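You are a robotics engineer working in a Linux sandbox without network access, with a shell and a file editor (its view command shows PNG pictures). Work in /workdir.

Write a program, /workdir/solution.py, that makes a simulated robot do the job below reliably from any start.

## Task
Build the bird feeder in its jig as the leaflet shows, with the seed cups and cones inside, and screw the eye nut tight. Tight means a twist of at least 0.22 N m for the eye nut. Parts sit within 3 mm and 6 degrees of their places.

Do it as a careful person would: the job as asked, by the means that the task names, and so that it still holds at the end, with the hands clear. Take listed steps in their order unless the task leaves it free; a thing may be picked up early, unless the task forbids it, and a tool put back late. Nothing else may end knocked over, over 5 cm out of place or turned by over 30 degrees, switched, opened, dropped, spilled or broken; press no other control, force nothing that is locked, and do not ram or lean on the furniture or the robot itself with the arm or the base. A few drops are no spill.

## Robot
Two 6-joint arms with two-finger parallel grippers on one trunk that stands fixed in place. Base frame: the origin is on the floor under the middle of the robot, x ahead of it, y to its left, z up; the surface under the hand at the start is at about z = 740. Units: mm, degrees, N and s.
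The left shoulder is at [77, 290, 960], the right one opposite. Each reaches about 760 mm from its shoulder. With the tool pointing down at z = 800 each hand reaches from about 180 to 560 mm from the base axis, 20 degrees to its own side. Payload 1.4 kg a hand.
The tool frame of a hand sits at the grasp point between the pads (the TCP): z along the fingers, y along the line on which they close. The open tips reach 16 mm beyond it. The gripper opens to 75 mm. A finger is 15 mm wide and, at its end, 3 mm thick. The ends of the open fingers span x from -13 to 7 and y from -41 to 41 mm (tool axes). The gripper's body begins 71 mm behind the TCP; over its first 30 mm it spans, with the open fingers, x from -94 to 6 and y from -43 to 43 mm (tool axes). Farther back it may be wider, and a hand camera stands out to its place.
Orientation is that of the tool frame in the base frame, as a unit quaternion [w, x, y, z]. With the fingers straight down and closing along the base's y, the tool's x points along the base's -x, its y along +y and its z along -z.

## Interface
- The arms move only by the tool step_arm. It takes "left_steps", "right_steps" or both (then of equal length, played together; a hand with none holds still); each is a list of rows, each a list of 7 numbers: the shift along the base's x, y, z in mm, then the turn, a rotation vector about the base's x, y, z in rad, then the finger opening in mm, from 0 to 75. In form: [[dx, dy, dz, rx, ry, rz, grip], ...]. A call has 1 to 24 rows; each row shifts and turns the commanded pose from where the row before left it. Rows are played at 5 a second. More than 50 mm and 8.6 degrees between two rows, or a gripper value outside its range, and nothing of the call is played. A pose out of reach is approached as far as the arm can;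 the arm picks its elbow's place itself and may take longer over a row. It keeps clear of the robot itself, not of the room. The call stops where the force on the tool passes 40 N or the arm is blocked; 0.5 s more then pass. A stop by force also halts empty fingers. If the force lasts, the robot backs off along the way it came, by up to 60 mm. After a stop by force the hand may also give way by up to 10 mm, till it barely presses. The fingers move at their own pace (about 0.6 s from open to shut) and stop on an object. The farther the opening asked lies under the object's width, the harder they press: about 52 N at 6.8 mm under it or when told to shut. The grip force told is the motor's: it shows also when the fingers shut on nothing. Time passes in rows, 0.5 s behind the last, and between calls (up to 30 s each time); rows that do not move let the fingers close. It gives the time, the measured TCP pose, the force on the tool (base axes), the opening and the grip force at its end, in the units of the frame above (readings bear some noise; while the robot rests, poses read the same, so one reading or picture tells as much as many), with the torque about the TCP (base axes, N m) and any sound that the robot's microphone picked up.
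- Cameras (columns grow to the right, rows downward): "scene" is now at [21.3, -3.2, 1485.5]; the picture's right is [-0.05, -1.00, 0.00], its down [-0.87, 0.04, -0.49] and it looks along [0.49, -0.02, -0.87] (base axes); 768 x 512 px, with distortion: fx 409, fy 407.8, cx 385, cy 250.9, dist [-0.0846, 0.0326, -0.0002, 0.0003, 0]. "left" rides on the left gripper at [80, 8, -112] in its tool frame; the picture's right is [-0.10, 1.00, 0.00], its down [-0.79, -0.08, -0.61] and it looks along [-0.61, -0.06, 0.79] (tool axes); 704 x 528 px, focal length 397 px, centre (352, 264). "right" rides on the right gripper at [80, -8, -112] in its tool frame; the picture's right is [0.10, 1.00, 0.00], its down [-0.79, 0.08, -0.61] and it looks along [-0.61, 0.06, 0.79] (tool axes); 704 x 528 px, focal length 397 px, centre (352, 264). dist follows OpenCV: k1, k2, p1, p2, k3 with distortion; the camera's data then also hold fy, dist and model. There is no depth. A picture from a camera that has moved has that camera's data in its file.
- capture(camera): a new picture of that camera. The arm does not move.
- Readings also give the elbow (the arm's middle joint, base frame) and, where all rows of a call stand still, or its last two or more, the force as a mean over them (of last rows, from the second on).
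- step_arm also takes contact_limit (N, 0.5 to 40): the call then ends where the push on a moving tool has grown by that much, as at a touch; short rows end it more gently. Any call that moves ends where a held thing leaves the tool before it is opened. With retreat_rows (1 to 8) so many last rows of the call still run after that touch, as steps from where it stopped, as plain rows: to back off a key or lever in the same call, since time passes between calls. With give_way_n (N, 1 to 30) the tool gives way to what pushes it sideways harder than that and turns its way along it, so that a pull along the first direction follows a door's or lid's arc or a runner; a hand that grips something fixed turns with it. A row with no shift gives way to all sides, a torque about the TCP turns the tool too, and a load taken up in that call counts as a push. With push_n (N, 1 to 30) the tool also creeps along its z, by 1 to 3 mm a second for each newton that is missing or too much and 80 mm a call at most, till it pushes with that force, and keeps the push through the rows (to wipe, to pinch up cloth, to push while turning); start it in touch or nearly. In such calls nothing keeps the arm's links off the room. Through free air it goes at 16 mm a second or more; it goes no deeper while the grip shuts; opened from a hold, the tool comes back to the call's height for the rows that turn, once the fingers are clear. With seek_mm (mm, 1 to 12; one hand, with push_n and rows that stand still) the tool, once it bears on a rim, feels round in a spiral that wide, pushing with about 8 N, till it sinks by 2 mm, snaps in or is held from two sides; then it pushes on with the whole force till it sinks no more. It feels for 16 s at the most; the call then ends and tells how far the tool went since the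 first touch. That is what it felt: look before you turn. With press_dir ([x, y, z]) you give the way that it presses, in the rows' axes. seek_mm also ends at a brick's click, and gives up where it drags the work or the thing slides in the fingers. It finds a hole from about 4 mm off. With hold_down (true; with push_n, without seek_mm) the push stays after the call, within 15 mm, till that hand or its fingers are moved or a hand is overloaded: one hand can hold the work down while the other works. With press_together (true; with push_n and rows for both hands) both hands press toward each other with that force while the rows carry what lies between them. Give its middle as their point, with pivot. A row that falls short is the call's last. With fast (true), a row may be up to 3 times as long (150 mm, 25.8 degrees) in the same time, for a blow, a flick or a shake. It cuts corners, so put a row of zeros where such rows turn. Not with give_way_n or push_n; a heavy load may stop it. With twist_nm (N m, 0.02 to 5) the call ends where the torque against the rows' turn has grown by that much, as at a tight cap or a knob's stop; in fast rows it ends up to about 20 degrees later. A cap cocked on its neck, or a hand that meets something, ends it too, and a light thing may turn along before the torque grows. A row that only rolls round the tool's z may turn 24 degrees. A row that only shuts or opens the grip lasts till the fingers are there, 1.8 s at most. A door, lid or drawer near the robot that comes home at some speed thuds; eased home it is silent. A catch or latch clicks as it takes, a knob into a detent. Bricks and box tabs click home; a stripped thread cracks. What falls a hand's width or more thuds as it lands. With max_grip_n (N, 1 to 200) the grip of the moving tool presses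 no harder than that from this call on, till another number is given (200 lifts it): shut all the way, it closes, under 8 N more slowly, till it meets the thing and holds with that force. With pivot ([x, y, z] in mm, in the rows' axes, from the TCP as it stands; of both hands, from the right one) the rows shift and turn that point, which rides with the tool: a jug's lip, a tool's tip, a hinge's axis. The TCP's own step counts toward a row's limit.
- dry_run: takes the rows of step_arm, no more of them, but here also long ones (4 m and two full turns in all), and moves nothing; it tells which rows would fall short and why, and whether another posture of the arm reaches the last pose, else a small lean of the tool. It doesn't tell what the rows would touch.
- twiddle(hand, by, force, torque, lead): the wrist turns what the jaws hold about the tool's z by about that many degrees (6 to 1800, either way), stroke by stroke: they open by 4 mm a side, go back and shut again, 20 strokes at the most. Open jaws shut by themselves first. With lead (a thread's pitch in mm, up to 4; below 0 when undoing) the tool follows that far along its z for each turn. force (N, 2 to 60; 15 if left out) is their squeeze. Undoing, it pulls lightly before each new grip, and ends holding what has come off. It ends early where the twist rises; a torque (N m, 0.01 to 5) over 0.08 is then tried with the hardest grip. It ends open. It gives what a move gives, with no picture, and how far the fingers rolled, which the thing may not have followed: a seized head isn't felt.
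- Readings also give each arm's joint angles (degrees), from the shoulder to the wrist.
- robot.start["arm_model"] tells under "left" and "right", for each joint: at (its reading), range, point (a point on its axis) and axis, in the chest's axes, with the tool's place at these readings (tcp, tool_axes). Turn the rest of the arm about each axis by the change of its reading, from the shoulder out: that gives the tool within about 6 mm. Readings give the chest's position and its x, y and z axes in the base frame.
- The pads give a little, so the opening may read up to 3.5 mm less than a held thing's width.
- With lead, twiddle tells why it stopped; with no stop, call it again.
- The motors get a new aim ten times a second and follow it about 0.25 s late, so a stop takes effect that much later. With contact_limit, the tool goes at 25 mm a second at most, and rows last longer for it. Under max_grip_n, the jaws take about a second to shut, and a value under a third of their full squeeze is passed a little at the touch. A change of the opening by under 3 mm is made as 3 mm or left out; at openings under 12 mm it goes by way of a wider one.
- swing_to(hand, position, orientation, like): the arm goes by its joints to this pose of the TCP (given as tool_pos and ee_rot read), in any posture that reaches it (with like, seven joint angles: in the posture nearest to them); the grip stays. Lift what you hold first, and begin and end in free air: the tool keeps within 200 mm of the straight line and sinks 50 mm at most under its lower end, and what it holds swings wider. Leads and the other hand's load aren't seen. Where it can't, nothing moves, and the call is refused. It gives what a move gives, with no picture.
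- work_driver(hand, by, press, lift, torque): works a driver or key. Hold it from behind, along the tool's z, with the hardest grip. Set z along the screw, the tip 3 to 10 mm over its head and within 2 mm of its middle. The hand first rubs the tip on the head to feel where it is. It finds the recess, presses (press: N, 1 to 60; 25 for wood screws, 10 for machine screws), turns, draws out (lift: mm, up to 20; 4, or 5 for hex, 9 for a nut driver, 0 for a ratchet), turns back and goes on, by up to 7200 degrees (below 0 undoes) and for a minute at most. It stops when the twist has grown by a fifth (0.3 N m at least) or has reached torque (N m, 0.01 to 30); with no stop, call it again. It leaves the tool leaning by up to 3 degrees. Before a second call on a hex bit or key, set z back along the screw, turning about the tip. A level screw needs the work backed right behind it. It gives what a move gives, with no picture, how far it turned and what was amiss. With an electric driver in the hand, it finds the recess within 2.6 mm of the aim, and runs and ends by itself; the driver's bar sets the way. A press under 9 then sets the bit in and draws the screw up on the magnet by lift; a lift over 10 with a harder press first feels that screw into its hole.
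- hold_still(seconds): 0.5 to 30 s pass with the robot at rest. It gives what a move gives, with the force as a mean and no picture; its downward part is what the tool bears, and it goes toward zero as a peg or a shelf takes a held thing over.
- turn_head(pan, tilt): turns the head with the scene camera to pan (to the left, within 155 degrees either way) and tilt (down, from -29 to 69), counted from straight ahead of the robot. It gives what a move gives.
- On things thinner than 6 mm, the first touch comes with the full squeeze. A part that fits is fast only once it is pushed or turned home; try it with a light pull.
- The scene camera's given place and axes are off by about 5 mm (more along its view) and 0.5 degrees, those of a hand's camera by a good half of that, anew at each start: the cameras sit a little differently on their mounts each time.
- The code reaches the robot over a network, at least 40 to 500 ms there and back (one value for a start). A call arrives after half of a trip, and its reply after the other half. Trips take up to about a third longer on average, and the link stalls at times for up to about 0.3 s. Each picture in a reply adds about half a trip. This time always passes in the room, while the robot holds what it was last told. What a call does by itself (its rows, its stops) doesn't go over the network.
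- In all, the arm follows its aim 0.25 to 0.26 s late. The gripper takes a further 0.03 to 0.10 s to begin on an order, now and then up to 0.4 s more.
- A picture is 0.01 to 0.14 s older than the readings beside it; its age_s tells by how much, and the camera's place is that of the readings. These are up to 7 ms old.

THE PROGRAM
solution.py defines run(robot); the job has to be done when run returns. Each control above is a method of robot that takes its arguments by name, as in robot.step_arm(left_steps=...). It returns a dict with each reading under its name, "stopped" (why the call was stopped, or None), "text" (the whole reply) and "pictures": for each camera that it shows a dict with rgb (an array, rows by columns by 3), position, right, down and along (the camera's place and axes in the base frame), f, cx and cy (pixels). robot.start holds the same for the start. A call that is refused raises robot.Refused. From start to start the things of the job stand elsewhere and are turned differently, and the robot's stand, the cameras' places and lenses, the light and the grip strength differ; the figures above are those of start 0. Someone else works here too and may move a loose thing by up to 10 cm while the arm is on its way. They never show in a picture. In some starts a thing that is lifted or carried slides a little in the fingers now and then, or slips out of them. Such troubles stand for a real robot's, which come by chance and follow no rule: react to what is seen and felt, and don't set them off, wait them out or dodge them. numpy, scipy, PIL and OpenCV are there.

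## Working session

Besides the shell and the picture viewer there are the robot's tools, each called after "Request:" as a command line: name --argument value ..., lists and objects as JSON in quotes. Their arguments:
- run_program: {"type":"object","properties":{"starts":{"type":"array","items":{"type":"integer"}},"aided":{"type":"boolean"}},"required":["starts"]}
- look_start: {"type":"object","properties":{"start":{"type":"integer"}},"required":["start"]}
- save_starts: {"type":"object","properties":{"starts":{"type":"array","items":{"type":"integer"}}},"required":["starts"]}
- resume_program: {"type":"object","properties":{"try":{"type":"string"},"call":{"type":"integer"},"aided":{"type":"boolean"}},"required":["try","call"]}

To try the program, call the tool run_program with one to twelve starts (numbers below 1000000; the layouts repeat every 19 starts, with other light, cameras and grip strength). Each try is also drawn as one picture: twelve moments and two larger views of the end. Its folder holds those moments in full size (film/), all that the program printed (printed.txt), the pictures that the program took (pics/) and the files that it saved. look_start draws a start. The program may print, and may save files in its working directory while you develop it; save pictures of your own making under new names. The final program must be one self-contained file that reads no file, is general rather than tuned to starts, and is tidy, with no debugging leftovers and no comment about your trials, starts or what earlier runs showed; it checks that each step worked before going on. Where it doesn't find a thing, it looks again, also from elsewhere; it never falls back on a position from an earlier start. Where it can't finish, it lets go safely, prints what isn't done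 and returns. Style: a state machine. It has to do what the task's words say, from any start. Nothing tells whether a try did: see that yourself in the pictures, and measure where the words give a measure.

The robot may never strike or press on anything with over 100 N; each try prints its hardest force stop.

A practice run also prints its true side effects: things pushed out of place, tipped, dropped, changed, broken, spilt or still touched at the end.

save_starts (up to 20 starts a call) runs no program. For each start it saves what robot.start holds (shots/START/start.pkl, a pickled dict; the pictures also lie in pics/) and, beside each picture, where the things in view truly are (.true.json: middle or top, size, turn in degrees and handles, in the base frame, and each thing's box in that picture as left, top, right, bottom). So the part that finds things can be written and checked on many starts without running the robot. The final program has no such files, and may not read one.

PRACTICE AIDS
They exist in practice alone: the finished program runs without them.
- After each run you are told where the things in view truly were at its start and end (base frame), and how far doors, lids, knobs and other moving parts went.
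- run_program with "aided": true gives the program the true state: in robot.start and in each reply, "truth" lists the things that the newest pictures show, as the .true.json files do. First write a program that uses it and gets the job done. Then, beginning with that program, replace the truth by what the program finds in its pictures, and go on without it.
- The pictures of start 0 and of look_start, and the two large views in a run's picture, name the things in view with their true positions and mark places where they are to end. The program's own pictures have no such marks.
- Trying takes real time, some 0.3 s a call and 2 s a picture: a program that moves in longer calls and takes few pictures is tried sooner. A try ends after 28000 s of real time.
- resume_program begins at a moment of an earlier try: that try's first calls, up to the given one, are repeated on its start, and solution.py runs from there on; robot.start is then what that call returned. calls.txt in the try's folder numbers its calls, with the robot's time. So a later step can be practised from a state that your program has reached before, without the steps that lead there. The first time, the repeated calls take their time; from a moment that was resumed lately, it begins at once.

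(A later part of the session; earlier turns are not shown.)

```bash
cd /workdir; cat src/h_plan.py
```

```text
# ---------------------------------------------------------------- planning

FREE, WIDE, CELL = 14.0, 26.0, 16.0
HAND_HULL = Convex(gripper(0).corners).corners


class Room:
    """All that a hand must keep clear of: small things as points, large ones as solids."""

    def __init__(self, bodies, solids=(), extra=()):
        self.solids = [(solid.shape, inverse(solid.pose)) for solid in solids]
        self.points = np.vstack([apply(body.pose, body.shape.skin) for body in bodies] + list(extra))
        index = (self.points / CELL).round().astype(int)
        _, first, self.cell_of = np.unique(index @ (1, 1 << 10, 1 << 20), return_index=True, return_inverse=True)
        self.cells = index[first] * CELL
        self.tree = cKDTree(self.points, 40, balanced_tree=False, compact_nodes=False)
        self.besides = np.zeros((0, 3))

    def and_part(self, shape, pose):
        """The same room with one more part in it, which counts for the hand alone."""
        room = copy.copy(self)
        room.besides = apply(pose, shape.skin)
        return room

    def ground(self, points):
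        """The height of the mat if it lies under all the points, else that of the table."""
        low = points * (1, 1, 0) + (TABLE_HEIGHT + 1) * Z
        on_mat = any(solid is MAT and solid.distance(apply(back, low)).max() < 0 for solid, back in self.solids)
        return TABLE_HEIGHT + on_mat * (MAT_TOP - TABLE_TOP)

    def clear_of(self, shape, pose, most=FREE):
        """How far the shape at this pose is from everything, up to the most that matters."""
        back, reach = inverse(pose), most + 0.87 * CELL
        near = np.linalg.norm(self.cells - apply(pose, shape.centre), axis=1) < shape.radius + reach
        near[near] = shape.distance(apply(back, self.cells[near])) < reach
        points = np.vstack([self.points[near[self.cell_of]], self.besides]) if near.any() else self.besides
        own = apply(pose, shape.wire)
        return min([shape.distance(apply(back, points)).min(initial=most)]
                   + [solid.distance(apply(place, own)).min() for solid, place in self.solids])

    def around(self, arm, q, opening, load=None, most=FREE):
        """The room left round an arm in this posture; load is (shape, pose in the tool)."""
        pose, centres = arm.pose_at(q), ball_centres(arm.hand, q + arm.offsets)
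        distances = np.min([self.tree.query(centres, distance_upper_bound=45 + most)[0]]
                           + [solid.distance(apply(place, centres)) for solid, place in self.solids], axis=0)
        nearest = min((distances - BALL_RADII)[2:].min(), self.clear_of(gripper(round(opening)), pose, most))
        return nearest if load is None else min(nearest, self.clear_of(load[0], pose @ load[1], most))

    def clearance(self, arm, pose, opening, load=None):
        """The room left round an arm with its tool at this pose, which must be within its reach."""
        q = arm.joints(pose)
        return self.around(arm, q, opening, load) if slack(q) >= -1.5 else -np.inf

    def way_out(self, arm, pose, directions, opening, load, need):
        """The end of the first straight way from the pose into free room, if need be with the tool leaning more and more."""
        start = self.clearance(arm, pose, opening, load)
        level = unit(np.cross(pose[:3, 3] - arm_base(arm.hand), Z))
        for lean, direction in itertools.product((0, 0.003), directions) if start >= need else ():
            for distance in (6, 13, 21, 30, 40, 52, 66, 82, 100, 120):
                end = nudged(pose, np.r_[unit(direction), lean * level] * distance)
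                clear = self.clearance(arm, end, opening, load)
                if clear < max(need, min(start - 1, 3)):
                    break
                if clear >= FREE and distance > 20:
                    return end
        return None


def arm_skin(arm, pose, opening):
    """Points that stand a little out from the arm with its tool at this pose; those of its links come first."""
    centres = ball_centres(arm.hand, arm.joints(pose) + arm.offsets)
    balls = centres[:, None] + SPHERE * (BALL_RADII[:, None, None] + 15)
    hand = apply(pose, gripper(round(opening)).skin)
    return [balls.reshape(-1, 3), hand, (hand[::12, None] + 15 * SPHERE[:12]).reshape(-1, 3)]


def passable(room, arm, start, end, opening, load, margin):
    """Whether the arm keeps the margin on the straight line between two postures; near a tight end, less will do."""
    count = int((abs(end - start) @ (9, 9, 7, 5, 4, 2.5)) / (margin + 10)) + 2
    ends = [room.around(arm, q, opening, load, margin + 2) - 2 for q in (start, end)]
    need = np.minimum(np.minimum(ends[0] + 3 * np.arange(count), ends[1] + 3 * np.arange(count)[::-1]), margin)
    postures, order = np.linspace(start, end, count), np.argsort((np.arange(count) * 0.618 + 0.5) % 1)
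    return all(room.around(arm, postures[k], opening, load, margin) >= need[k] for k in order)


def route(room, arm, goal, opening, load=None):
    """Postures that lead the arm from where it is to the goal posture without touching anything, or None."""
    def raised(q, height):
        pose = arm.pose_at(q)
        home = unit((arm_base(arm.hand) - pose[:3, 3]) * (1, 1, 0))
        return [arm.joints(moved(pose, height * (Z + share * home))) for share in (0, 0.8)] + [q - (0, height / 8, 0, 0, 0, 0)]

    nodes, verdicts = [arm.q, goal], {}
    for margin, heights, strays in ((WIDE, (), 0), (WIDE, (40, 90, 160), 6), (10, (), 0), (10, (25, 220), 30), (6, (60,), 40)):
        fresh = [q for end in nodes[:2] for height in heights for q in raised(end, height)]
        fresh += [arm.q + RNG.random(6) * (goal - arm.q) + RNG.normal((0, -18, -10, 0, 0, 0), (10, 12, 15, 15, 12, 25))
                  for _ in range(strays)]
        nodes += [q for q in fresh if slack(q) > 0 and room.around(arm, q, opening, load, WIDE) >= max(margin, FREE)]
        verdicts = {pair: good for pair, good in verdicts.items() if good}
        table = np.array(nodes)
        lengths = np.linalg.norm((table[:, None] - table) * (1, 1, 1, 0.6, 0.6, 0.5), axis=2) + 6
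        for _ in range(30 if margin == WIDE else 120):
            before, path = dijkstra(lengths, indices=1, return_predecessors=True)[1], [0]
            if before[0] < 0:
                break
            while path[-1] != 1:
                path.append(before[path[-1]])
            for a, b in itertools.pairwise(path):
                if (a, b) not in verdicts:
                    verdicts[a, b] = passable(room, arm, nodes[a], nodes[b], opening, load, margin)
                if not verdicts[a, b]:
                    lengths[a, b] = lengths[b, a] = np.inf
                    break
            else:
                return [nodes[k] for k in path[1:]]
    return None


def viewpoints(arm, target, distances=(230, 280), rises=(15, 30, 45, 60, 80)):
    """Tool poses within reach from which the hand's camera sees the target above the fingers."""
    aim = frame(arm.mount[:3, 3], rotation(np.radians(-19) * Y))
    poses = np.array([shift(*target) @ turn(Z, azimuth) for azimuth in range(0, 360, 20)])[:, None] @ np.array(
        [turn(Y, 90 + rise) @ turn(Z, roll) @ shift(z=-distance) @ inverse(aim)
         for rise in rises for roll in range(-135, 181, 45) for distance in distances])
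    return poses[slack(arm.joints(poses)) > 4]


def stretch(room):
    """The cost of a posture that has so many degrees left to the nearest joint limit."""
    return np.where(room >= -1, 2 * np.exp(-room.clip(-2) / 8) + 3 * np.exp(-room.clip(-2) / 2), np.inf)


def cramp(room):
    """The cost of a hold that leaves the hand so many mm of room."""
    return 6 * np.exp(-np.maximum(room, -1) / 2.5)


# ---------------------------------------------------------------- ways to hold a part

@dataclass(eq=False)
class Hold:
    """A way to hold a part at one place, with the ends of the straight ways to it for the empty and the loaded hand."""
    arm: Arm
    grasp: np.ndarray
    width: float
    part: np.ndarray
    opening: float
    empty_out: np.ndarray = None
    loaded_out: np.ndarray = None
    corner: np.ndarray = None
    stop: float = 0.0
    cost: float = 0.0

    @property
    def pose(self):
        return self.part @ self.grasp

    def outside(self, pose, loaded):
        """The end of the way out when the tool truly holds at this pose."""
        return nudged(pose, twist_between(self.pose, self.loaded_out if loaded else self.empty_out))

    def nearness(self, shape, body):
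        """How near the hand, or the part of this shape in it, comes to the body on the ways to this hold."""
        points, hand = apply(body.pose, body.shape.skin), (gripper(round(self.opening)), np.eye(4))
        load = (shape, inverse(self.grasp))
        return min(solid.distance(apply(inverse(nudged(a, twist_between(a, b) * share) @ place), points)).min()
                   for a, b, solids in ((self.pose, self.empty_out, [hand]), (self.pose, self.corner, [hand, load]),
                                        (self.corner, self.loaded_out, [hand, load]))
                   for share in np.linspace(0, 1, 5) for solid, place in solids)


class Spot:
    """A place where a part is taken or put, in one of some poses. It leaves against the way, and is free after the travel.

    The holds are worked out only as they are asked for. A grasp that is the only one may graze what is near.
    """

    def __init__(self, room, kind, grasps, poses, way=-Z, travel=0.0, gaps=(9, 6, 4), stops=(0,), costs=0.0):
        self.room, self.kind, self.grasps, self.way, self.travel, self.gaps = room, kind, grasps, np.array(way), travel, gaps
        self.poses = np.array([moved(pose, -self.way * stop) @ twin for stop in stops for pose in poses for twin in kind.twins])
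        self.stops = np.repeat(stops, len(poses) * len(kind.twins))
        self.costs = np.repeat(np.tile(np.ones(len(poses)) * costs, len(stops)), len(kind.twins)) + (self.stops > 0) + 0.2 * self.stops
        self.need = 0.5 if len(grasps[0]) > 1 else -0.7
        self.bounds, self.holds = {}, {}

    def bound(self, arm):
        """For each grasp and pose that is still in doubt, the least that its hold can cost."""
        if arm not in self.bounds:
            tools = self.poses[None] @ self.grasps[0][:, None]
            lean = np.degrees(np.arccos(-tools[..., 2, 2].clip(-1, 1)))
            ground = self.room.ground(apply(self.poses[0], self.kind.shape.corners))
            above = (tools[..., 2, :3] @ HAND_HULL.T).min(-1) + tools[..., 2, 3] - ground
            room = slack(arm.joints(tools))
            tools[..., :3, 3] += np.outer(self.stops - self.travel - 6, self.way)
            cost = stretch(np.minimum(room, slack(arm.joints(tools)))) + (lean / 45) ** 2 + cramp(above) / 2 + self.costs
            self.bounds[arm] = np.where((above > self.need) & (lean < 110), cost, np.inf)
        return self.bounds[arm]

    def lowest(self, arm):
        """For each grasp, the least that it can cost here."""
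        costs = self.bound(arm).min(1)
        for (owner, index), hold in self.holds.items():
            if owner is arm:
                costs[index] = min(costs[index], hold.cost)
        return costs

    def least(self, arm, index):
        """The least cost for this grasp, and its hold if that is settled."""
        bound, hold = self.bound(arm)[index].min(), self.holds.get((arm, index))
        return (hold.cost, hold) if hold and hold.cost <= bound + 0.5 + 0.2 * hold.cost else (bound, None)

    def check(self, arm, index):
        """Works out the cheapest hold of this grasp that is still in doubt."""
        bounds = self.bound(arm)[index]
        choice = bounds.argmin()
        hold = self.try_hold(arm, self.grasps[0][index], self.grasps[1][index], choice)
        if hold:
            hold.cost += bounds[choice]
            self.holds[arm, index] = min(hold, self.holds.get((arm, index), hold), key=lambda each: each.cost)
        bounds[choice] = np.inf

    def ranked(self, arm, limit=20.0):
        """The arm's holds here with their whole costs, the cheapest first."""
        own = self.grasps[2]
        queue = sorted((cost, index) for index, cost in enumerate(own + self.lowest(arm)) if cost < limit)
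        while queue:
            _, index = heapq.heappop(queue)
            cost, hold = self.least(arm, index)
            if hold:
                yield own[index] + cost, hold
            elif cost < limit:
                self.check(arm, index)
                heapq.heappush(queue, (own[index] + cost, index))

    def cheapest(self, arm):
        return list(itertools.islice(self.ranked(arm), 40))

    def try_hold(self, arm, grasp, width, choice):
        part, room = self.poses[choice], self.room
        pose, travel = part @ grasp, self.travel - self.stops[choice] + 4
        if room.clearance(arm, pose, width + 2 * self.gaps[-1]) < self.need:
            return None
        least = min(room.clearance(arm, moved(pose, -self.way * step), width)
                    for step in np.linspace(0, travel, int(travel / 12) + 2))
        if least < self.need:
            return None
        back, home = -pose[:3, 2], unit((arm_base(arm.hand) - pose[:3, 3]) * (1, 1, 0))
        corner = moved(pose, -self.way * travel)
        loaded = room.way_out(arm, corner, (Z - self.way, Z, Z + home, Z + back, back, *(Z + 2 * s * X for s in SIGNS)),
                              width, (self.kind.shape, inverse(grasp)), self.need - 0.3)
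        if loaded is None:
            return None
        beside = room.and_part(self.kind.shape, part)
        for rank, spare in enumerate(self.gaps):
            opening = min(width + 2 * spare, 75)
            empty = beside.way_out(arm, pose, (back, back + Z, Z, -self.way), opening, None, self.need)
            if empty is not None:
                tight = min(least, room.clearance(arm, pose, opening))
                cost = 0.7 * rank + cramp(tight)
                return Hold(arm, grasp, width, part, opening, empty, loaded, corner, self.stops[choice], cost)
        return None


class InHand(Spot):
    """The spot of a part that is held already: it has that one hold."""

    def __init__(self, part, arms):
        grasp, width = inverse(part.in_hand), part.width + 1
        super().__init__(None, part.kind, [grasp[None], np.array([width]), np.zeros(1)], [part.pose])
        self.bounds = {arm: np.full((1, 1), np.inf) for arm in arms}
        self.holds = {(part.holder, 0): Hold(part.holder, grasp, width, part.pose, width)}


@dataclass
class Leg:
    """A part's next stretch of way: its cost with all that follows, the hold at its start and the hold at its end.

    The last hold is the one with which the part will reach its goal; a taker is the other hand's hold in a hand-over.
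    """
    cost: float
    first: Hold
    second: Hold
    last: Hold
    taker: Hold = None


def best_transfer(arms, source, target, limit=30.0):
    """The cheapest leg that takes a part from one spot to another in one hand, or None."""
    own = source.grasps[2]
    queue = sorted((cost, k, index) for k, arm in enumerate(arms)
                   for index, cost in enumerate(own + source.lowest(arm) + target.lowest(arm)) if cost < limit)
    best, patience = None, 0.2
    while queue and queue[0][0] + patience < limit:
        _, k, index = heapq.heappop(queue)
        (first, taken), (second, put) = source.least(arms[k], index), target.least(arms[k], index)
        cost = own[index] + first + second
        if cost < limit and taken and put:
            best, limit = Leg(cost, taken, put, put), cost
        elif cost < limit:
            if not queue or cost <= queue[0][0] + 0.2:
                (source if put else target).check(arms[k], index)
                patience += 0.03 * bool(best)
            heapq.heappush(queue, (cost, k, index))
    return best


def best_relay(arms, source, room, places, target=None):
    """The cheapest leg to one of the places (cost, pose) on the mat, from where the part can go on to the target."""
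    kind, options = source.kind, []
    for spot, arm in itertools.product(filter(None, (source, target)), arms):
        spot.cheapest(arm)
    for cost, pose in places:
        inward = Spot(room, kind, source.grasps, [pose], costs=cost)
        legs = [(source, inward)] + ([(Spot(room, kind, target.grasps, [pose]), target)] if target else [])
        options.append((sum(min((a.grasps[2] + a.lowest(arm) + b.lowest(arm)).min() for arm in arms) for a, b in legs), legs))
    for bound, legs in sorted(options, key=lambda option: option[0])[:14]:
        first = bound < 50 and best_transfer(arms, *legs[0])
        onward = first and target and best_transfer(arms, *legs[1])
        if onward:
            return Leg(first.cost + onward.cost, first.first, first.second, onward.last)
        if first and not target:
            return first
    return None


MEETINGS = np.array([frame(place, axes) for place in itertools.product((270, 330, 390), (-150, -50, 50, 150), (900, 970, 1040))
                     for axes in Rotation.random(500, random_state=2).as_matrix()])


def hands_apart(a, b):
    """Whether two open hands keep clear of each other in these holds on one part, and as either backs out."""
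    between, skin = inverse(a.grasp) @ b.grasp, gripper(round(b.opening)).skin
    return all(gripper(round(a.opening)).distance(apply(shift(z=first) @ between @ shift(z=-second), skin[::stride])).min()
               > 7 + (first + second) / 5
               for first, second, stride in ((0, 0, 9), (0, 0, 1), (25, 0, 2), (55, 0, 2), (0, 25, 2), (0, 55, 2)))


def meet(room, kind, giver, taker):
    """Finds a place in the air where both arms can hold the part so, and completes the holds; returns its cost."""
    pair = (giver, taker)
    costs = sum(stretch(slack(hold.arm.joints(MEETINGS @ hold.grasp)) - 8) for hold in pair) + (MEETINGS[:, 2, 3] - 900) / 300
    for k in np.argsort(costs)[:30] if costs.min() < np.inf else ():
        for hold in pair:
            hold.part = MEETINGS[k]
            hold.loaded_out, hold.empty_out = hold.pose, hold.pose @ shift(z=-60)
        links = [Room([], (), arm_skin(hold.arm, hold.pose, hold.opening)[:1]) for hold in pair[::-1]]
        if all(min(room.clearance(hold.arm, pose, hold.opening, (kind.shape, inverse(hold.grasp))),
                   other.clearance(hold.arm, pose, hold.opening)) >= FREE
               for hold, other in zip(pair, links) for pose in (hold.pose, hold.empty_out)):
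            return costs[k]
    return np.inf


def best_handover(arms, source, room, target):
    """The cheapest leg on which one hand passes the part in the air to the other, which can bring it to the target."""
    kind, best = source.kind, None
    for giving, taking in (arms, arms[::-1]):
        firsts = source.cheapest(giving)
        lasts = target.cheapest(taking) if firsts else []
        pairs = sorted(((a + b, first, last, twin) for a, first in firsts for b, last in lasts for twin in kind.twins[::len(kind.twins) // 8 or 1]),
                       key=lambda pair: pair[0])
        tries = 0
        for cost, first, last, twin in pairs:
            if best and cost > best.cost - 1 or tries > 12:
                break
            giver = Hold(giving, first.grasp, first.width, None, first.width + 14)
            taker = Hold(taking, twin @ last.grasp, last.width, None, last.width + 18)
            if hands_apart(giver, taker):
                cost, tries = cost + meet(room, kind, giver, taker), tries + 1
                if cost < (best.cost if best else np.inf):
                    best = Leg(cost, first, giver, last, taker)
    return best
```

```bash
cd /workdir; cat src/i_hands.py
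```

```text
# ---------------------------------------------------------------- the hands' moves

def axes_along(way):
    first = unit(np.cross(Y, way))
    return np.array([first, np.cross(way, first), way]).T


class Hands:
    """Moves that keep clear of what the world holds."""

    def __init__(self, drive, world):
        self.drive, self.world = drive, world
        self.exits = {arm: [] for arm in drive.arms}

    def held(self, arm):
        return next((part for part in self.world.parts if part.holder is arm), None)

    def load(self, arm):
        part = self.held(arm)
        return part and (part.shape, part.in_hand)

    def try_go(self, arm, pose):
        room, load = self.world.room(arm), self.load(arm)
        postures = room.clearance(arm, pose, arm.width, load) >= 2 and route(room, arm, arm.joints(pose), arm.width, load)
        if postures:
            self.drive.sweep(arm, postures)
        return bool(postures)

    def park(self, arm):
        poses = [frame((280, -450 * SIDE[arm.hand], height), np.diag([-1.0, 1.0, -1.0])) for height in (1010, 1060)]
        return any(gap(arm.pose, pose)[0] < 20 or self.try_go(arm, pose) for pose in poses)

    def go(self, arm, pose, *coming):
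        """Brings the tool to the pose; the other arm makes room for that and for the poses that are to come."""
        other = self.drive.other(arm)
        crowded = Room([], (), arm_skin(other, other.pose, other.width))
        if min(crowded.clearance(arm, goal, 75, self.load(arm)) for goal in (pose, *coming)) < FREE or not self.try_go(arm, pose):
            self.park(other)
            if not self.try_go(arm, pose):
                raise Trouble("no way was found for the arm")

    def watch(self, arm, points, side, ignore=(), coming=(), **span):
        """Puts the hand where its camera sees most of the points, best along the side; returns whether it is there."""
        target = points.mean(0)
        poses = np.vstack([viewpoints(arm, target, **span), arm.pose[None]])
        cameras, q = poses @ arm.mount, arm.joints(poses)
        sight = target - cameras[:, :3, 3]
        bound = (1.5 * (1 - abs(unit(sight) @ side)) ** 2 + np.linalg.norm(sight, axis=1) / 200 + np.exp(-slack(q) / 8)
                 + np.linalg.norm(q - arm.q, axis=1) / 300 + RNG.random(len(q)) * 0.1)
        bound[-1] -= 0.4
        room = self.world.room(arm, coming=coming)
        hiders = [body for body in self.world.bodies()[:-2] if body not in ignore]
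        other = self.drive.other(arm)
        hiders.append(Body(gripper(round(other.width)), coming[-1] if coming else other.pose))
        costs = np.full(len(poses), np.inf)
        for k in np.argsort(bound):
            if bound[k] > costs.min() or np.isfinite(costs).sum() > 60:
                break
            if room.clearance(arm, poses[k], arm.width) >= FREE:
                local = apply(inverse(cameras[k]), points)
                seen = in_sight(cameras[k, :3, 3], points, hiders + [Body(gripper(round(arm.width), False), poses[k])])
                seen &= (abs(local[:, :2]) < local[:, 2:] * (0.85, 0.63)).all(1)
                costs[k] = bound[k] - 2 * np.log(seen.mean() + 1e-3)
        return any(k == len(poses) - 1 or self.try_go(arm, poses[k]) for k in np.argsort(costs)[:3] if costs[k] < 9)

    def see(self, arms, part):
        if part.holder and part.holder.width < EMPTY:
            raise Trouble(f"the {part.kind.name} has slipped out")
        if not self.world.look(arms, part):
            raise Trouble(f"the {part.kind.name} is not seen where it should be")

    def leave(self, arm):
        """Goes back out of a tight place the way that was noted for it."""
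        while self.exits[arm]:
            self.drive.line(arm, *self.exits[arm], pace=7)
            self.exits[arm] = []

    def grasp(self, part, hold):
        """Brings the open fingers round the part and shuts them; returns False if it lies too far off for this hold."""
        drive, arm, giver = self.drive, hold.arm, part.holder
        grasp = hold.grasp if giver else inverse(part.pose) @ hold.pose
        back, eyes = twist_between(hold.pose, hold.empty_out), [arm, giver] if giver else [arm]
        if not giver:
            self.go(arm, hold.empty_out, hold.pose)
            part.cov = part.cov + (spread(1, 0.5) if part.traced else resting_doubt(part.kind, part.pose))
        elif not self.try_go(arm, hold.empty_out):
            raise Trouble("no way was found for the second hand")
        drive.set_grip(arm, hold.opening)
        self.see(eyes, part)
        goal = part.pose @ grasp
        mm, degrees = gap(goal, hold.pose)
        if mm > 3 or degrees > 3:
            room = self.world.room(None, [part])
            if mm > 15 or degrees > 15 or min(room.clearance(arm, nudged(goal, back * k / 4), hold.opening) for k in range(5)) < 0:
                return False
        self.exits[arm] = [nudged(goal, back)]
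        drive.line(arm, nudged(goal, back), nudged(goal, back * 6 / np.linalg.norm(back[:3])), contact_limit=15)
        self.see(eyes, part)
        drive.glide(arm, part.pose @ grasp, 4)
        drive.relax(arm)
        offset = lever(-inverse(grasp)[:3, 3]) @ twist_between(inverse(grasp), inverse(arm.pose) @ part.pose)
        drive.set_grip(arm, 0, max_grip_n=part.kind.squeeze)
        note("shut", offset * [1, 1, 1, 57, 57, 57], arm.width, hold.width, arm.force)
        if not max(hold.width - 5, EMPTY) < arm.width < hold.width + 3:
            drive.set_grip(arm, hold.opening)
            raise Trouble(f"the fingers missed the {part.kind.name}")
        part.holder, part.width, part.traced = arm, arm.width, False
        part.in_hand = nudged(np.eye(4), offset * (1, 0, 1, 0, 1, 0)) @ inverse(grasp)
        part.play = lever(part.in_hand[:3, 3]) @ spread((2, 0.5, 2), (1.2, 3, 1.2)) @ lever(part.in_hand[:3, 3]).T
        self.exits[arm] = []
        return True

    def lift(self, part, hold):
        arm = part.holder
        self.exits[arm] = [nudged(arm.pose, twist_between(hold.pose, hold.corner)), hold.outside(arm.pose, True)]
        part.travel, part.way = 0.0, -Z
        self.leave(arm)
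        self.see([arm], part)

    def let_go(self, part, hold):
        """Opens the fingers round a part that rests or is held by the other hand, and draws the hand back."""
        arm = hold.arm
        self.drive.relax(arm)
        self.world.refresh()
        if part.holder is arm:
            part.holder, part.cov = None, spread(1.5, 1.5)
        self.exits[arm] = [hold.outside(arm.pose, False)]
        self.drive.set_grip(arm, hold.opening)
        self.leave(arm)

    def hand_over(self, part, giver, taker):
        self.go(giver.arm, giver.pose)
        if self.grasp(part, taker):
            self.let_go(part, giver)
            self.see([taker.arm, giver.arm], part)
        idle = self.drive.other(part.holder)
        self.drive.set_grip(idle, AJAR)
        self.park(idle)

    def bring(self, part, hold, way):
        """Carries a held part to just before its place; returns the arms whose cameras see it there."""
        arm, other = hold.arm, self.drive.other(hold.arm)
        self.go(arm, hold.loaded_out, hold.pose)
        before = hold.corner @ part.in_hand
        side = unit(np.cross(way, (arm.pose @ arm.mount)[:3, 3] - before[:3, 3]))
        watched = self.watch(other, apply(before, part.shape.skin[::5]), side, [part], (hold.pose, hold.corner))
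        return [arm, other] if watched else [arm]

    def set_down(self, part, hold):
        arm = hold.arm
        self.go(arm, hold.loaded_out, hold.pose)
        self.exits[arm] = [arm.pose]
        for height in (12, 4):
            self.world.look([arm], part)
            self.drive.line(arm, moved(hold.part, height * Z) @ inverse(part.in_hand), contact_limit=15)
        self.drive.glide(arm, moved(hold.part, -2 * Z) @ inverse(part.in_hand), 5)
        self.let_go(part, hold)
        part.cov = resting_doubt(part.kind, part.pose)
        self.see([arm], part)
        self.drive.set_grip(arm, AJAR)


class Fitting:
    """Leads a part into its seat, and measures how far it is from home."""

    def __init__(self, hands, part, seat, hold, eyes):
        self.hands, self.drive, self.world = hands, hands.drive, hands.world
        self.part, self.seat, self.hold, self.eyes, self.arm = part, seat, hold, eyes, hold.arm
        self.way = self.world.kit[:3, :3] @ seat.way
        self.home = moved(hold.part, self.way * hold.stop)
        self.nose = apply(self.world.kit @ seat.pose, np.array(seat.nose, float))
        self.feet = self.nose + np.outer(SIGNS, (self.world.kit @ seat.pose)[:3, 0]) * seat.reach

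    def tool(self, short, offset=np.zeros(6)):
        """The tool's pose with the part that far short of home, and off by a twist about its nose."""
        pose = nudged(self.home, lever(self.home[:3, 3] - self.nose) @ offset)
        return moved(pose, -self.way * short) @ inverse(self.part.in_hand)

    def errors(self):
        """For the two feet, how far they are from home: across the way twice, and along it."""
        self.world.refresh()
        return (apply(self.part.pose @ inverse(self.home), self.feet) - self.feet) @ axes_along(self.way)

    def short(self):
        return -self.errors()[:, 2].min()

    def aside(self, size):
        """A random twist that moves the feet across the way by about so many mm."""
        draw = RNG.standard_normal(3) * size
        return np.r_[axes_along(self.way)[:, :2] @ draw[:2], self.way * draw[2] / max(1.5 * self.seat.reach, 50)]

    def enter(self, gate):
        """Gets the part past a gate; where it meets the rim instead, it is lifted and tried a little aside."""
        depth = max(gate - 5, self.hold.stop - 1)
        for attempt in range(14):
            offset = self.aside(min(0.25 * attempt, 1.4))
            if attempt:
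                self.drive.settle(self.arm, self.tool(gate + 3), 3)
            self.hands.see(self.eyes, self.part)
            for _ in range(3):
                self.drive.settle(self.arm, self.tool(gate + 2.5, offset), int(abs(self.short() - gate - 2.5) / 3) + 2)
                self.tell("hover")
                if gap(self.arm.pose, self.tool(gate + 2.5, offset))[0] < 1.3:
                    break
            self.drive.glide(self.arm, self.tool(depth, offset), 8)
            self.tell("down ")
            if self.short() < gate - 1.5:
                self.hands.see(self.eyes, self.part)
                self.tell("seen ")
                if self.short() < gate - 2.2:
                    return
        raise Trouble(f"the {self.part.kind.name} did not go in")

    def advance(self, goal, beyond=0.0):
        """Leads the part on till it is that far short of home; the less it moves, the more it is pushed and jiggled."""
        push = 0.0
        while push < 15 and self.short() > goal + 1.2:
            short = self.short()
            step = min(short - goal + beyond, 3 if push else 14)
            self.drive.glide(self.arm, self.tool(short - step, self.aside(push / 12)), int(step / 2) + 2,
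                             self.arm.strain(self.nose - self.way * short, self.way * push))
            self.tell("push %.0f" % push)
            if short - self.short() < 0.5 * min(step, short - goal):
                push += 3 + push / 4
        if push:
            self.drive.glide(self.arm, self.tool(self.short()))

    def regrip(self):
        """Takes a part that is partly in farther back, so that the hand can push it the rest of the way."""
        arm, part = self.arm, self.part
        self.drive.relax(arm)
        self.drive.set_grip(arm, self.hold.opening)
        self.drive.settle(arm, moved(arm.pose, -self.way * self.short()), 4)
        self.drive.set_grip(arm, 0)
        part.in_hand = inverse(arm.pose) @ part.pose
        self.hands.see(self.eyes, part)

    def run(self):
        arm, seat, stop = self.arm, self.seat, self.hold.stop
        before = self.tool(seat.travel + 5 + 0.03 * seat.reach)
        self.hands.exits[arm] = [before, arm.pose]
        self.drive.line(arm, before, contact_limit=15)
        for gate in seat.gates:
            if gate < seat.travel:
                self.advance(gate + 4)
            if gate > stop and self.short() > gate - 2.2:
                self.enter(gate)
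        if stop and abs(self.way[2]) < 0.5:
            self.advance(stop)
            self.regrip()
            stop = 0
        self.advance(stop, 0.0 if stop else 1.5)

    def seated(self):
        """Whether the part, once it is let go, is seen in its seat; it is then noted there."""
        part, place = self.part, self.world.kit @ self.seat.pose
        self.home = min((place @ twin for twin in part.kind.twins), key=lambda pose: gap(pose, part.pose)[1])
        if part.kind.round or part.kind is NUT:
            self.home = unspun(self.home, part.pose)
        self.tell("END  ")
        middles = [apply(pose, part.shape.centre) for pose in (part.pose, self.home)]
        if self.short() > 2.4 or np.linalg.norm(middles[0] - middles[1]) > 3.2 or gap(part.pose, self.home)[1] > 6:
            return False
        part.seat, part.pose, part.traced = self.seat, self.home, part.kind is not CONE
        return True


class Screwing:
    """Turns the eye nut down the rod in strokes: the leaning hand swings round the rod, lets go and swings back.

    TIGHT is the twist to be read at the wrist; it allows for the joints' friction.
    """

    OPENING, LIGHT_GRIP, TIGHT = 50, 15, 0.5

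    def __init__(self, hands, nut):
        self.hands, self.drive, self.world, self.nut = hands, hands.drive, hands.world, nut
        self.arm, self.lean, self.first, self.last = self.plan()
        self.azimuth, self.strokes = (self.first + self.last) / 2, 0

    def height(self):
        return (inverse(self.world.kit) @ self.nut.pose)[2, 3]

    def spin(self):
        return np.degrees(np.arctan2(*(inverse(self.world.kit) @ self.nut.pose)[1::-1, 0]))

    def tool(self, lean, azimuth, height):
        return self.world.kit @ shift(z=height + EYE) @ turn(Z, azimuth) @ turn(Y, 180 - lean) @ shift(1, 0, -7.5)

    def plan(self):
        """The arm, its lean, and the azimuths between which it swings."""
        room, azimuths, options = self.world.room(None, [self.nut]), np.arange(-140, 141, 10), []
        for arm, lean in itertools.product(self.drive.arms, range(20, 70, 5)):
            tools = np.array([[self.tool(lean, azimuth, height) for azimuth in azimuths] for height in (ROD_TOP, NUT_HOME)])
            costs = stretch(slack(arm.joints(tools)).min(0) - 4) + (lean / 45) ** 2
            costs += [cramp(room.clearance(arm, tool, self.OPENING) - 5) if cost < 9 else 0 for tool, cost in zip(tools[1], costs)]
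            options += [(costs[k:k + count + 1].max() + 15 / count, arm, lean, azimuths[k + count], azimuths[k])
                        for count in (9, 18) for k in range(len(azimuths) - count)]
        cost, *choice = min(options, key=lambda option: option[0])
        if cost > 15:
            raise Trouble("no hand can turn the eye nut")
        return choice

    def see(self):
        """Looks at the nut; returns by how many degrees it is short of where the hand has turned it."""
        expected, self.nut.cov = self.spin(), spread(0.7, (1.5, 1.5, 7))
        self.hands.see([self.arm], self.nut)
        note("nut", (inverse(self.world.kit) @ self.nut.pose)[:3, 3], self.spin(), expected)
        self.nut.pose = self.world.kit @ shift(z=self.height()) @ turn(Z, self.spin())
        return (self.spin() - expected + 90) % 180 - 90

    def swing(self, end, pace, sink=0.0, **options):
        """Swings the hand to an azimuth, by pace degrees a row."""
        count = int(abs(end - self.azimuth) / pace) + 3
        speed = np.minimum(np.minimum(np.arange(1, count + 1), np.arange(count, 0, -1)) / 3, 1)
        tools = [self.tool(self.lean, self.azimuth + share * (end - self.azimuth), self.height() - sink)
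                 for share in np.cumsum(speed) / speed.sum()]
        try:
            self.drive.follow(self.arm, self.arm.joints(np.array(tools)), **options)
        finally:
            self.azimuth = end + np.degrees(twist_between(tools[-1], self.arm.pose)[5])
            self.hands.exits[self.arm] = [self.arm.pose @ shift(z=-35)]

    def approach(self):
        arm, goal = self.arm, self.tool(self.lean, self.azimuth, self.height())
        self.hands.park(self.drive.other(arm))
        out = self.world.room(arm).way_out(arm, goal, (-goal[:3, 2], -goal[:3, 2] * (1, 1, 0.3)), self.OPENING, None, 0)
        self.drive.set_grip(arm, self.OPENING)
        self.hands.go(arm, goal @ shift(z=-35) if out is None else out)
        self.see()
        self.hands.exits[arm] = [arm.pose]
        self.drive.line(arm, self.tool(self.lean, self.azimuth, self.height()), contact_limit=15)

    def take_hold(self, squeeze):
        """Swings back till the pads meet the eye squarely, flat or across, and shuts them."""
        start = self.first + 8 - (self.first + 8 - self.spin()) % 90
        self.swing(start, 8)
        if self.strokes % 4 == 0 or squeeze > self.LIGHT_GRIP:
            self.drive.settle(self.arm, self.tool(self.lean, start, self.height()))
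        self.drive.set_grip(self.arm, 0, max_grip_n=squeeze)
        self.strokes += 1
        note("shut", self.arm.width, self.arm.force, self.arm.moment * 100)
        if self.arm.width < EMPTY:
            raise Trouble("the fingers missed the eye nut")
        return start

    def let_go(self, start):
        """Opens the fingers after a stroke that began at this azimuth; returns how far the nut has stayed behind."""
        note("turned", self.azimuth - start, self.arm.width, self.arm.force, self.arm.moment * 100)
        self.nut.pose = self.nut.pose @ turn(Z, self.azimuth - start) @ shift(z=THREAD_PITCH * (self.azimuth - start) / 360)
        self.drive.relax(self.arm)
        self.drive.set_grip(self.arm, self.OPENING)
        return self.see()

    def run_down(self):
        """One stroke with a grip too light to harm the thread; returns whether the nut still runs freely."""
        start = self.take_hold(self.LIGHT_GRIP)
        try:
            self.swing(self.last, 6, 0.6, twist_nm=0.2)
            free = self.arm.moment[2] < 0.22
        except Trouble:
            free = False
        return self.let_go(start) < 8 and free

    def tighten(self):
        """One stroke with the hardest grip, in steps too small to strip the thread; returns whether the nut is tight."""
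        start = aim = self.take_hold(200)
        while self.arm.moment[2] < self.TIGHT and aim > self.last - 8:
            aim -= 0.7 + (self.TIGHT - self.arm.moment[2]) / STIFFNESS[3:].max()
            self.drive.follow(self.arm, [self.arm.joints(self.tool(self.lean, aim, self.height()))] * 2)
            self.azimuth = aim + np.degrees(twist_between(self.tool(self.lean, aim, self.height()), self.arm.pose)[5])
            note("tighten", aim, self.azimuth, self.arm.width, self.arm.force, self.arm.moment * 100)
        tight = self.arm.moment[2] >= self.TIGHT
        self.let_go(start)
        return tight
```

```bash
cd /workdir; cat src/j_build.py; cat dev/hook.py dev/x11.py dev/ed.py
```

```text
# ---------------------------------------------------------------- the job

def survey_pose(target):
    x = 0.5 * target[0] + 110
    tilt = np.degrees(np.arctan2(target[0] - x + 95, 380)) - 20
    return shift(x, target[1], 980) @ turn(Y, 180 - tilt)


class Builder:
    """The state machine; each state does one thing and returns the next state."""

    MOST_TROUBLES, MOST_ROUNDS, MOST_STROKES = 8, 30, 70

    def __init__(self, robot):
        self.robot = robot
        self.drive = Drive(robot)
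        self.world = World(robot, self.drive)
        self.hands = Hands(self.drive, self.world)
        self.seat = self.part = self.leg = self.fitting = self.screwing = self.blocked = None
        self.scans, self.troubles, self.rounds, self.tight = [], 0, 0, False

    def run(self, state):
        while state:
            try:
                state = state()
            except (Trouble, self.robot.Refused) as trouble:
                print(f"Trouble: {trouble}.")
                self.troubles += 1
                state = self.recover if self.troubles <= self.MOST_TROUBLES else self.finish

    def open_seats(self):
        taken = [part.seat for part in self.world.parts]
        return [seat for step in LEAFLET_STEPS for seat in step if seat not in taken]

    # ---- finding things

    def wake(self):
        for arm in self.drive.arms:
            self.hands.park(arm)
        for pan, tilt in ((0, 60), (0, 52), (15, 60), (-15, 60), (0, 68)):
            if self.world.find_kit(self.world.capture("scene")):
                for arm in self.drive.arms:
                    self.world.calibrate_mount(arm)
                return self.survey
            self.robot.turn_head(pan=pan, tilt=tilt)
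        print("The jig was not found.")
        return self.finish

    def table_places(self, step):
        places = apply(self.world.kit, np.array(list(itertools.product(range(-215, 160, step), range(-560, 560, step), [0]))))
        floor = self.world.floor()
        return np.c_[places[:, :2], floor.heights[floor.cells(places)] + 10]

    def scan_from(self, arm):
        self.world.look([arm])
        self.scans.append(self.world.scan(self.world.views[arm], arm.hand))

    def survey(self):
        """Looks over the whole table."""
        world, hands = self.world, self.hands
        for arm in self.drive.arms:
            hands.park(arm)
        view = world.capture("scene")
        view.cov = spread(8, 1.5)
        world.locate(view, world.bodies())
        self.scans = [world.scan(view, "scene")]
        for arm, x in itertools.product(self.drive.arms, (-110, 100)):
            if hands.try_go(arm, survey_pose(apply(world.kit, np.array([x, -SIDE[arm.hand] * 280, 0])))):
                self.scan_from(arm)
        world.confirm(self.scans)
        return self.search

    def search(self):
        """Looks for the missing parts in the pictures; then also from nearby, where one may be or least has been seen."""
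        world, places, visited = self.world, self.table_places(20), np.zeros((0, 3))
        for _ in range(10):
            guess = world.take_stock(self.scans, self.table_places(5))
            if not world.missing:
                break
            neighbours = np.linalg.norm(places[:, None, :2] - places[:, :2], axis=2) < 70
            unseen = neighbours @ np.exp(-2 * sum(scan.sharpness(places) for scan in self.scans))
            targets = ([apply(guess.pose, guess.shape.centre)] if guess else []) + list(places[np.argsort(-unseen)])
            target = next(each for each in targets if np.linalg.norm(visited - each, axis=1).min(initial=np.inf) > 60)
            visited = np.vstack([visited, target])
            for arm in self.drive.arms[::1 if target[1] > 0 else -1]:
                if self.hands.watch(arm, target + SPHERE[:40] * (30, 30, 4), Z, distances=(230, 300, 380)):
                    self.scan_from(arm)
                    break
        self.scans = []
        return self.choose

    # ---- planning

    def grasps(self, kind):
        """The grasps of a kind; after troubles their costs are blurred, so that another one gets its turn."""
        poses, widths, costs = kind.grasps
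        return [poses, widths, costs + 1.5 * self.troubles * RNG.random(len(costs))]

    def source(self, part, room):
        corners = apply(part.pose, part.shape.corners)
        pose = moved(part.pose, np.clip(room.ground(corners) - corners[:, 2].min(), 0, 2) * Z)
        return Spot(room, part.kind, self.grasps(part.kind), [pose], part.way, max(part.travel, 6))

    def target(self, room, grasps):
        seat, kit = self.seat, self.world.kit
        nose = shift(*seat.nose)
        poses = [kit @ seat.pose @ nose @ turn(X, -roll) @ turn(Z, spin) @ inverse(nose) for roll in seat.rolls for spin in seat.spins]
        costs = np.repeat(0.3 * np.array(seat.rolls), len(seat.spins))
        return Spot(room, seat.kind, grasps, poses, kit[:3, :3] @ seat.way, seat.travel, (4, 2), seat.stops, costs)

    def free_places(self, part):
        """Where the part can be laid without being in the way of the perches or of the part that it has blocked."""
        kit = self.world.kit
        kept = [Body(PERCH.shape, kit @ moved(seat.pose, -40 * seat.way)) for seat in self.open_seats() if seat.kind is PERCH]
        places = self.world.floor([part], kept).free_places(part.kind, part.kind.rests, kit)
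        return [(cost + self.rounds * RNG.random(), pose) for cost, pose in places
                if not self.blocked or self.nearness(self.blocked, Body(part.shape, pose)) > 20]

    def nearness(self, leg, body):
        return min(hold.nearness(self.seat.kind.shape, body) for hold in (leg.first, leg.last))

    def candidates(self):
        """The loose parts that suit the seat, the nearest to the jig first.

        That one is the only choice if it lies on the jig, or is a slat, which the growing roof would shut in.
        """
        offsets = {part: abs((inverse(self.world.kit) @ part.pose)[:2, 3]).max()
                   for part in self.world.loose() if part.kind is self.seat.kind}
        parts = sorted(offsets, key=offsets.get)
        return parts[:1] if parts and (offsets[parts[0]] < 110 or parts[0].kind is SLAT and self.troubles < 3) else parts

    def detour(self, part, source, room, target):
        """A first leg for a part that no hand can bring straight to its seat: to the other hand, or to the mat."""
        arms = self.drive.arms
        finders = (lambda: best_relay(arms, source, room, self.free_places(part), target),
                   lambda: best_handover(arms, source, room, target))
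        return next(filter(None, (finder() for finder in finders[::-1 if part.kind.long else 1])), None)

    def choose(self):
        """Picks the next seat of the leaflet, and the part and hold that suit it best."""
        world, arms, seats = self.world, self.drive.arms, self.open_seats()
        if not seats:
            return self.reach_nut
        if seats[0] is not self.seat:
            self.seat, self.troubles, self.rounds = seats[0], 0, 0
        self.count_round()
        self.blocked, self.leg, world.margin = None, None, 3.0 / (1 + self.troubles)
        parts = self.candidates()
        if not parts:
            raise Trouble(f"no {self.seat.kind.name} is in sight")
        target = self.target(world.room(None, parts if len(parts) == 1 else ()), self.grasps(self.seat.kind))
        for part in parts:
            leg = best_transfer(arms, self.source(part, world.room(None, [part])), target, self.leg.cost - 5 if self.leg else 22)
            if leg:
                self.part, self.leg = part, leg
        return self.take if self.leg and self.leg.cost < 9 else self.make_way

    def make_way(self):
        """Plans as if no other part lay about; if one is then in the way, it is put aside first."""
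        world, arms, direct = self.world, self.drive.arms, self.leg
        rooms = [world.room(None, [part, *world.strays()]) for part in self.candidates()]
        options = [(part, self.source(part, room), room) for part, room in zip(self.candidates(), rooms)]
        target = self.target(rooms[0], self.grasps(self.seat.kind))
        finders = (lambda part, source, room: best_transfer(arms, source, target, direct.cost - 4 if direct else 22),
                   lambda part, source, room: self.detour(part, source, room, target),
                   lambda part, source, room: best_relay(arms, source, room, self.free_places(part)))
        plans = ((finder(*option), option[0]) for finder in finders[:1 if direct else 3] for option in options)
        leg, part = next((plan for plan in plans if plan[0]), (direct, self.part))
        if not leg:
            raise Trouble(f"no way was found to take a {self.seat.kind.name}")
        blockers = [other for other in world.strays() if other is not part and self.nearness(leg, other) < world.margin + 1]
        if leg is direct or not blockers:
            self.leg, self.part = leg, part
            return self.take
        self.blocked = leg
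        for blocker in blockers:
            room = world.room(None, [blocker])
            aside = best_relay(arms, self.source(blocker, room), room, self.free_places(blocker))
            if aside:
                self.leg, self.part = aside, blocker
                return self.take
        self.blocked = None
        if not direct:
            raise Trouble(f"the {blockers[0].kind.name} is in the way and can't be moved")
        return self.take

    def count_round(self):
        self.rounds += 1
        if self.rounds > self.MOST_ROUNDS:
            self.troubles = self.MOST_TROUBLES
            raise Trouble(f"the {self.seat.kind.name} gets no nearer to its seat")

    def carry(self):
        """Decides where the part in hand goes next, as it is truly held."""
        self.count_round()
        part, arms = self.part, self.drive.arms
        room = self.world.room(None, [part])
        held, self.leg = InHand(part, arms), None
        if not self.blocked and self.troubles % 3 != 2:
            self.leg = best_transfer(arms, held, self.target(room, held.grasps), 40)
            if self.leg:
                return self.fit
            self.leg = self.detour(part, held, room, self.target(room, self.grasps(part.kind)))
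        self.leg = self.leg or best_relay(arms, held, room, self.free_places(part))
        if not self.leg:
            raise Trouble(f"the {part.kind.name} can't be put anywhere as it is held")
        return self.hand_over if self.leg.taker else self.set_down

    # ---- doing

    def take(self):
        hold = self.leg.first
        if not self.hands.grasp(self.part, hold):
            self.drive.set_grip(hold.arm, AJAR)
            return self.choose
        self.hands.lift(self.part, hold)
        return self.carry

    def hand_over(self):
        self.hands.hand_over(self.part, self.leg.second, self.leg.taker)
        return self.carry

    def set_down(self):
        self.hands.set_down(self.part, self.leg.second)
        self.troubles += self.troubles % 3 == 2
        return self.choose

    def fit(self):
        part, hold = self.part, self.leg.second
        eyes = self.hands.bring(part, hold, self.world.kit[:3, :3] @ self.seat.way)
        self.hands.see(eyes, part)
        if max(gap(hold.grasp, inverse(part.in_hand))) > 4:
            return self.carry
        self.fitting = Fitting(self.hands, part, self.seat, hold, eyes)
        self.fitting.run()
        part.travel, part.way = self.seat.travel, self.fitting.way
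        self.hands.let_go(part, hold)
        return self.check

    def check(self):
        fitting = self.fitting
        self.hands.see(fitting.eyes, self.part)
        self.drive.set_grip(fitting.arm, AJAR)
        if not fitting.seated():
            raise Trouble(f"the {self.part.kind.name} is not quite in its seat")
        print(f"A {self.part.kind.name} is in.")
        return self.choose

    def reach_nut(self):
        nut = next(part for part in self.world.parts if part.kind is NUT)
        self.screwing = Screwing(self.hands, nut)
        self.screwing.approach()
        return self.run_down

    def run_down(self):
        if self.screwing.strokes > self.MOST_STROKES:
            raise Trouble("the eye nut does not come down the rod")
        return self.run_down if self.screwing.run_down() else self.tighten

    def tighten(self):
        if not self.screwing.tighten():
            return self.run_down
        if self.screwing.height() > NUT_HOME + 3:
            raise Trouble("the eye nut binds before it is down")
        self.tight = True
        print("The eye nut is tight.")
        return self.finish

    # ---- ending

    def back_out(self, arm):
        """Gets a hand into free air; it keeps the part that it holds."""
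        part = self.hands.held(arm)
        if part and arm.width < EMPTY:
            self.world.lose(part)
        elif not part and arm.grip == 0:
            self.drive.set_grip(arm, arm.width + 14)
        self.hands.leave(arm)
        if not self.hands.held(arm):
            self.drive.set_grip(arm, AJAR)

    def recover(self):
        """Goes on from what the hands still hold, or else from a new look at the table."""
        for arm in self.drive.arms:
            self.back_out(arm)
        return self.carry if self.part and self.part.holder else self.survey if self.world.kit is not None else self.wake

    def lay_aside(self, arm):
        part = self.hands.held(arm)
        if part:
            leg = best_relay(self.drive.arms, InHand(part, self.drive.arms), self.world.room(None, [part]), self.free_places(part))
            if leg:
                self.hands.set_down(part, leg.second)

    def finish(self):
        """Leaves the hands empty and clear of the feeder, and tells what is not done."""
        self.blocked = None
        for action, arm in itertools.product((self.back_out, self.lay_aside, self.hands.park), self.drive.arms):
            try:
                action(arm)
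            except (Trouble, self.robot.Refused) as trouble:
                print(f"Trouble: {trouble}.")
        left = [f"put in a {seat.kind.name}" for seat in self.open_seats()] + ["tighten the eye nut"] * (not self.tight)
        print("Not done: " + "; ".join(left) + "." if left else "The bird feeder is built.")
        return None


# ---- development only
import pickle, time, traceback, resource
np.set_printoptions(precision=2, suppress=True, linewidth=220)
LOG = {'calls': [], 'looks': [], 'snaps': {}}
WALL = {}
class Rec:
    def __init__(s, robot): s._r = robot; s.start = robot.start; s.Refused = robot.Refused; s.n = 0; s.last = robot.start
    def __getattr__(s, name):
        def f(**k):
            t = time.time(); r = getattr(s._r, name)(**k); s.n += 1; WALL[name] = WALL.get(name, 0) + time.time() - t
            if 'left_tool_pos' in r: s.last = r
            LOG['calls'].append((s.n, name, k, {a: b for a, b in r.items() if a != 'pictures'}))
            if r.get('stopped'): print('   [%d] stopped:' % s.n, r['stopped'])
            elif 'out of reach' in r.get('text', ''): print('   [%d] OUT OF REACH' % s.n)
            if 'heard:' in r.get('text', ''): print('   [%d] heard:' % s.n, r['text'].split('heard:')[1][:60].strip())
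            return r
        return f
def note(*a): print('   ' + ' '.join(str(np.round(x, 1)) if isinstance(x, (np.ndarray, float)) else str(x) for x in a))
def tell(self, tag):
    e = self.errors()
    note(tag, (e[0] if not self.seat.reach else e.ravel()), 'tilt', axes_along(self.way).T @ twist_between(self.home, self.part.pose)[3:] * 57.3, 'F', self.arm.force)
Fitting.tell = tell
_capture = World.capture
def capture(self, camera):
    v = _capture(self, camera); v.n = self.robot.n; v.camera = camera; return v
World.capture = capture
_look = World.look
VERBOSE = True
def look(self, arms, part=None):
    before = {a: a.camera() for a in arms}; pre = part and (part.holder.pose @ part.in_hand if part.holder else part.pose)
    out = _look(self, arms, part); views = self.views
    txt = ''
    for k, (a, v) in enumerate(views.items()):
        e = twist_between(before[a][0], v.pose)
        txt += ' %s#%d d%.1f/%.1f' % (a.hand[0], v.n, np.linalg.norm(e[:3]), np.degrees(np.linalg.norm(e[3:])))
    if part: txt += ' | %s s%.2f' % (np.round(twist_between(pre, part.pose) * [1, 1, 1, 57.3, 57.3, 57.3], 1), self.support)
    if VERBOSE: print('      look' + txt)
    LOG['looks'].append(dict(views=[(v.n, v.camera, v.pose) for v in views.values()], kit=self.kit,
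        parts=[(p.kind.name, p.pose, p is part) for p in self.parts], arms={a.hand: (a.q, a.pose, a.width, a.mount, a.state.copy()) for a in self.drive.arms},
        before={a.hand: before[a][:2] for a in arms}))
    return out
World.look = look
_best_guess = best_guess
def best_guess(*a):
    s, p = _best_guess(*a); p.score = s; return s, p
def dump(): pickle.dump(LOG, open('log.pkl', 'wb'))
def run(robot):
    t = time.time()
    try: main(Rec(robot))
    except Exception: print(traceback.format_exc())
    print('wall %.0f' % (time.time() - t), {k: round(v) for k, v in WALL.items()}, 'cpu %.0f' % time.process_time(), 'MB', resource.getrusage(0).ru_maxrss // 1024)
    dump()
KINDS = {k.name: k for k in (PERCH, CUP, CONE, GABLE, RAIL, BEAM, SLAT, BOARD, BEAD, NUT)}
SEATS = [s for step in LEAFLET_STEPS for s in step]
def snapshot(w):
    return pickle.dumps(dict(n=w.robot.n, kit=w.kit, arms=[dict(a.__dict__) for a in w.drive.arms], extra=w.tints, missing=[k.name for k in w.missing],
        parts=[dict(p.__dict__, shape=None, kind=p.kind.name, seat=p.seat and SEATS.index(p.seat) + 1, holder=p.holder and p.holder.hand) for p in w.parts]))
def restore(w, blob):
    S = pickle.loads(blob); w.set_kit(S['kit']); w.robot.n = S['n']; w.tints = S['extra']; w.missing = [KINDS[k] for k in S['missing']]
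    for a, d in zip(w.drive.arms, S['arms']): a.__dict__.update(d)
    w.parts = []
    for d in S['parts']:
        k = KINDS[d['kind']]; p = Part(k.shape, d['pose']); p.__dict__.update(d, shape=k.shape, kind=k, seat=d['seat'] and SEATS[d['seat'] - 1], holder=d['holder'] and w.drive.arms[HANDS.index(d['holder'])]); w.parts.append(p)
def where(w, p): return (inverse(w.kit) @ p.pose)[:3, 3].round().astype(int)
def wrap(name, before=None, after=None):
    old = getattr(Builder, name)
    def new(self, *a):
        t = time.process_time()
        if before: before(self)
        out = old(self, *a)
        if after: after(self, out, time.process_time() - t)
        return out
    new.__name__ = name; setattr(Builder, name, new)
def snap(b): LOG['snaps'][b.robot.n] = snapshot(b.world)
def planned(b, out, t):
    if out is None or out.__name__ in ('make_way', 'choose', 'reach_nut'): return
    leg = b.leg; h = leg.first if out.__name__ == 'take' else leg.second
    note('==' if out.__name__ == 'take' else '--', out.__name__, b.part.kind.name, where(b.world, b.part), 'for', SEATS.index(b.seat), 'call', b.robot.n, 'cost %.1f' % leg.cost, h.arm.hand,
         'g', h.grasp[:3, 3], 'z', leg.first.pose[:3, 2], leg.second.pose[:3, 2], 'stop', leg.second.stop, 'sl %.0f' % slack(h.arm.joints(leg.second.pose)),
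         'BLOCKER' if b.blocked else 'HANDOVER' if leg.taker else '' if leg.second is leg.last else 'RELAY', '%.0fs' % t)
wrap('choose', snap, planned); wrap('make_way', None, planned); wrap('carry', snap, planned)
wrap('search', None, lambda b, out, t: note('survey', [(p.kind.name[-5:], round(float(getattr(p, 'score', 0)), 1), *map(int, where(b.world, p)), round(np.degrees(np.arccos(p.pose[2, 2].clip(-1, 1))))) for p in b.world.strays()], 'missing', [k.name for k in b.world.missing], '%.0fs' % t))
def main(robot):
    b = Builder(robot)
    wrap('reach_nut', snap); wrap('run_down', snap); wrap('tighten', snap); wrap('survey', snap)
    b.run(b.wake)
def sub(f,a,b):
    f='/workdir/'+f; s=open(f).read(); assert s.count(a)==1,(f,a,s.count(a)); open(f,'w').write(s.replace(a,b))
def cut(f,a,b,new):
    f='/workdir/'+f; s=open(f).read(); assert s.count(a)==1,(f,a,s.count(a)); i=s.index(a); j=s.index(b,i) if b else len(s); open(f,'w').write(s[:i]+new+s[j:])
```

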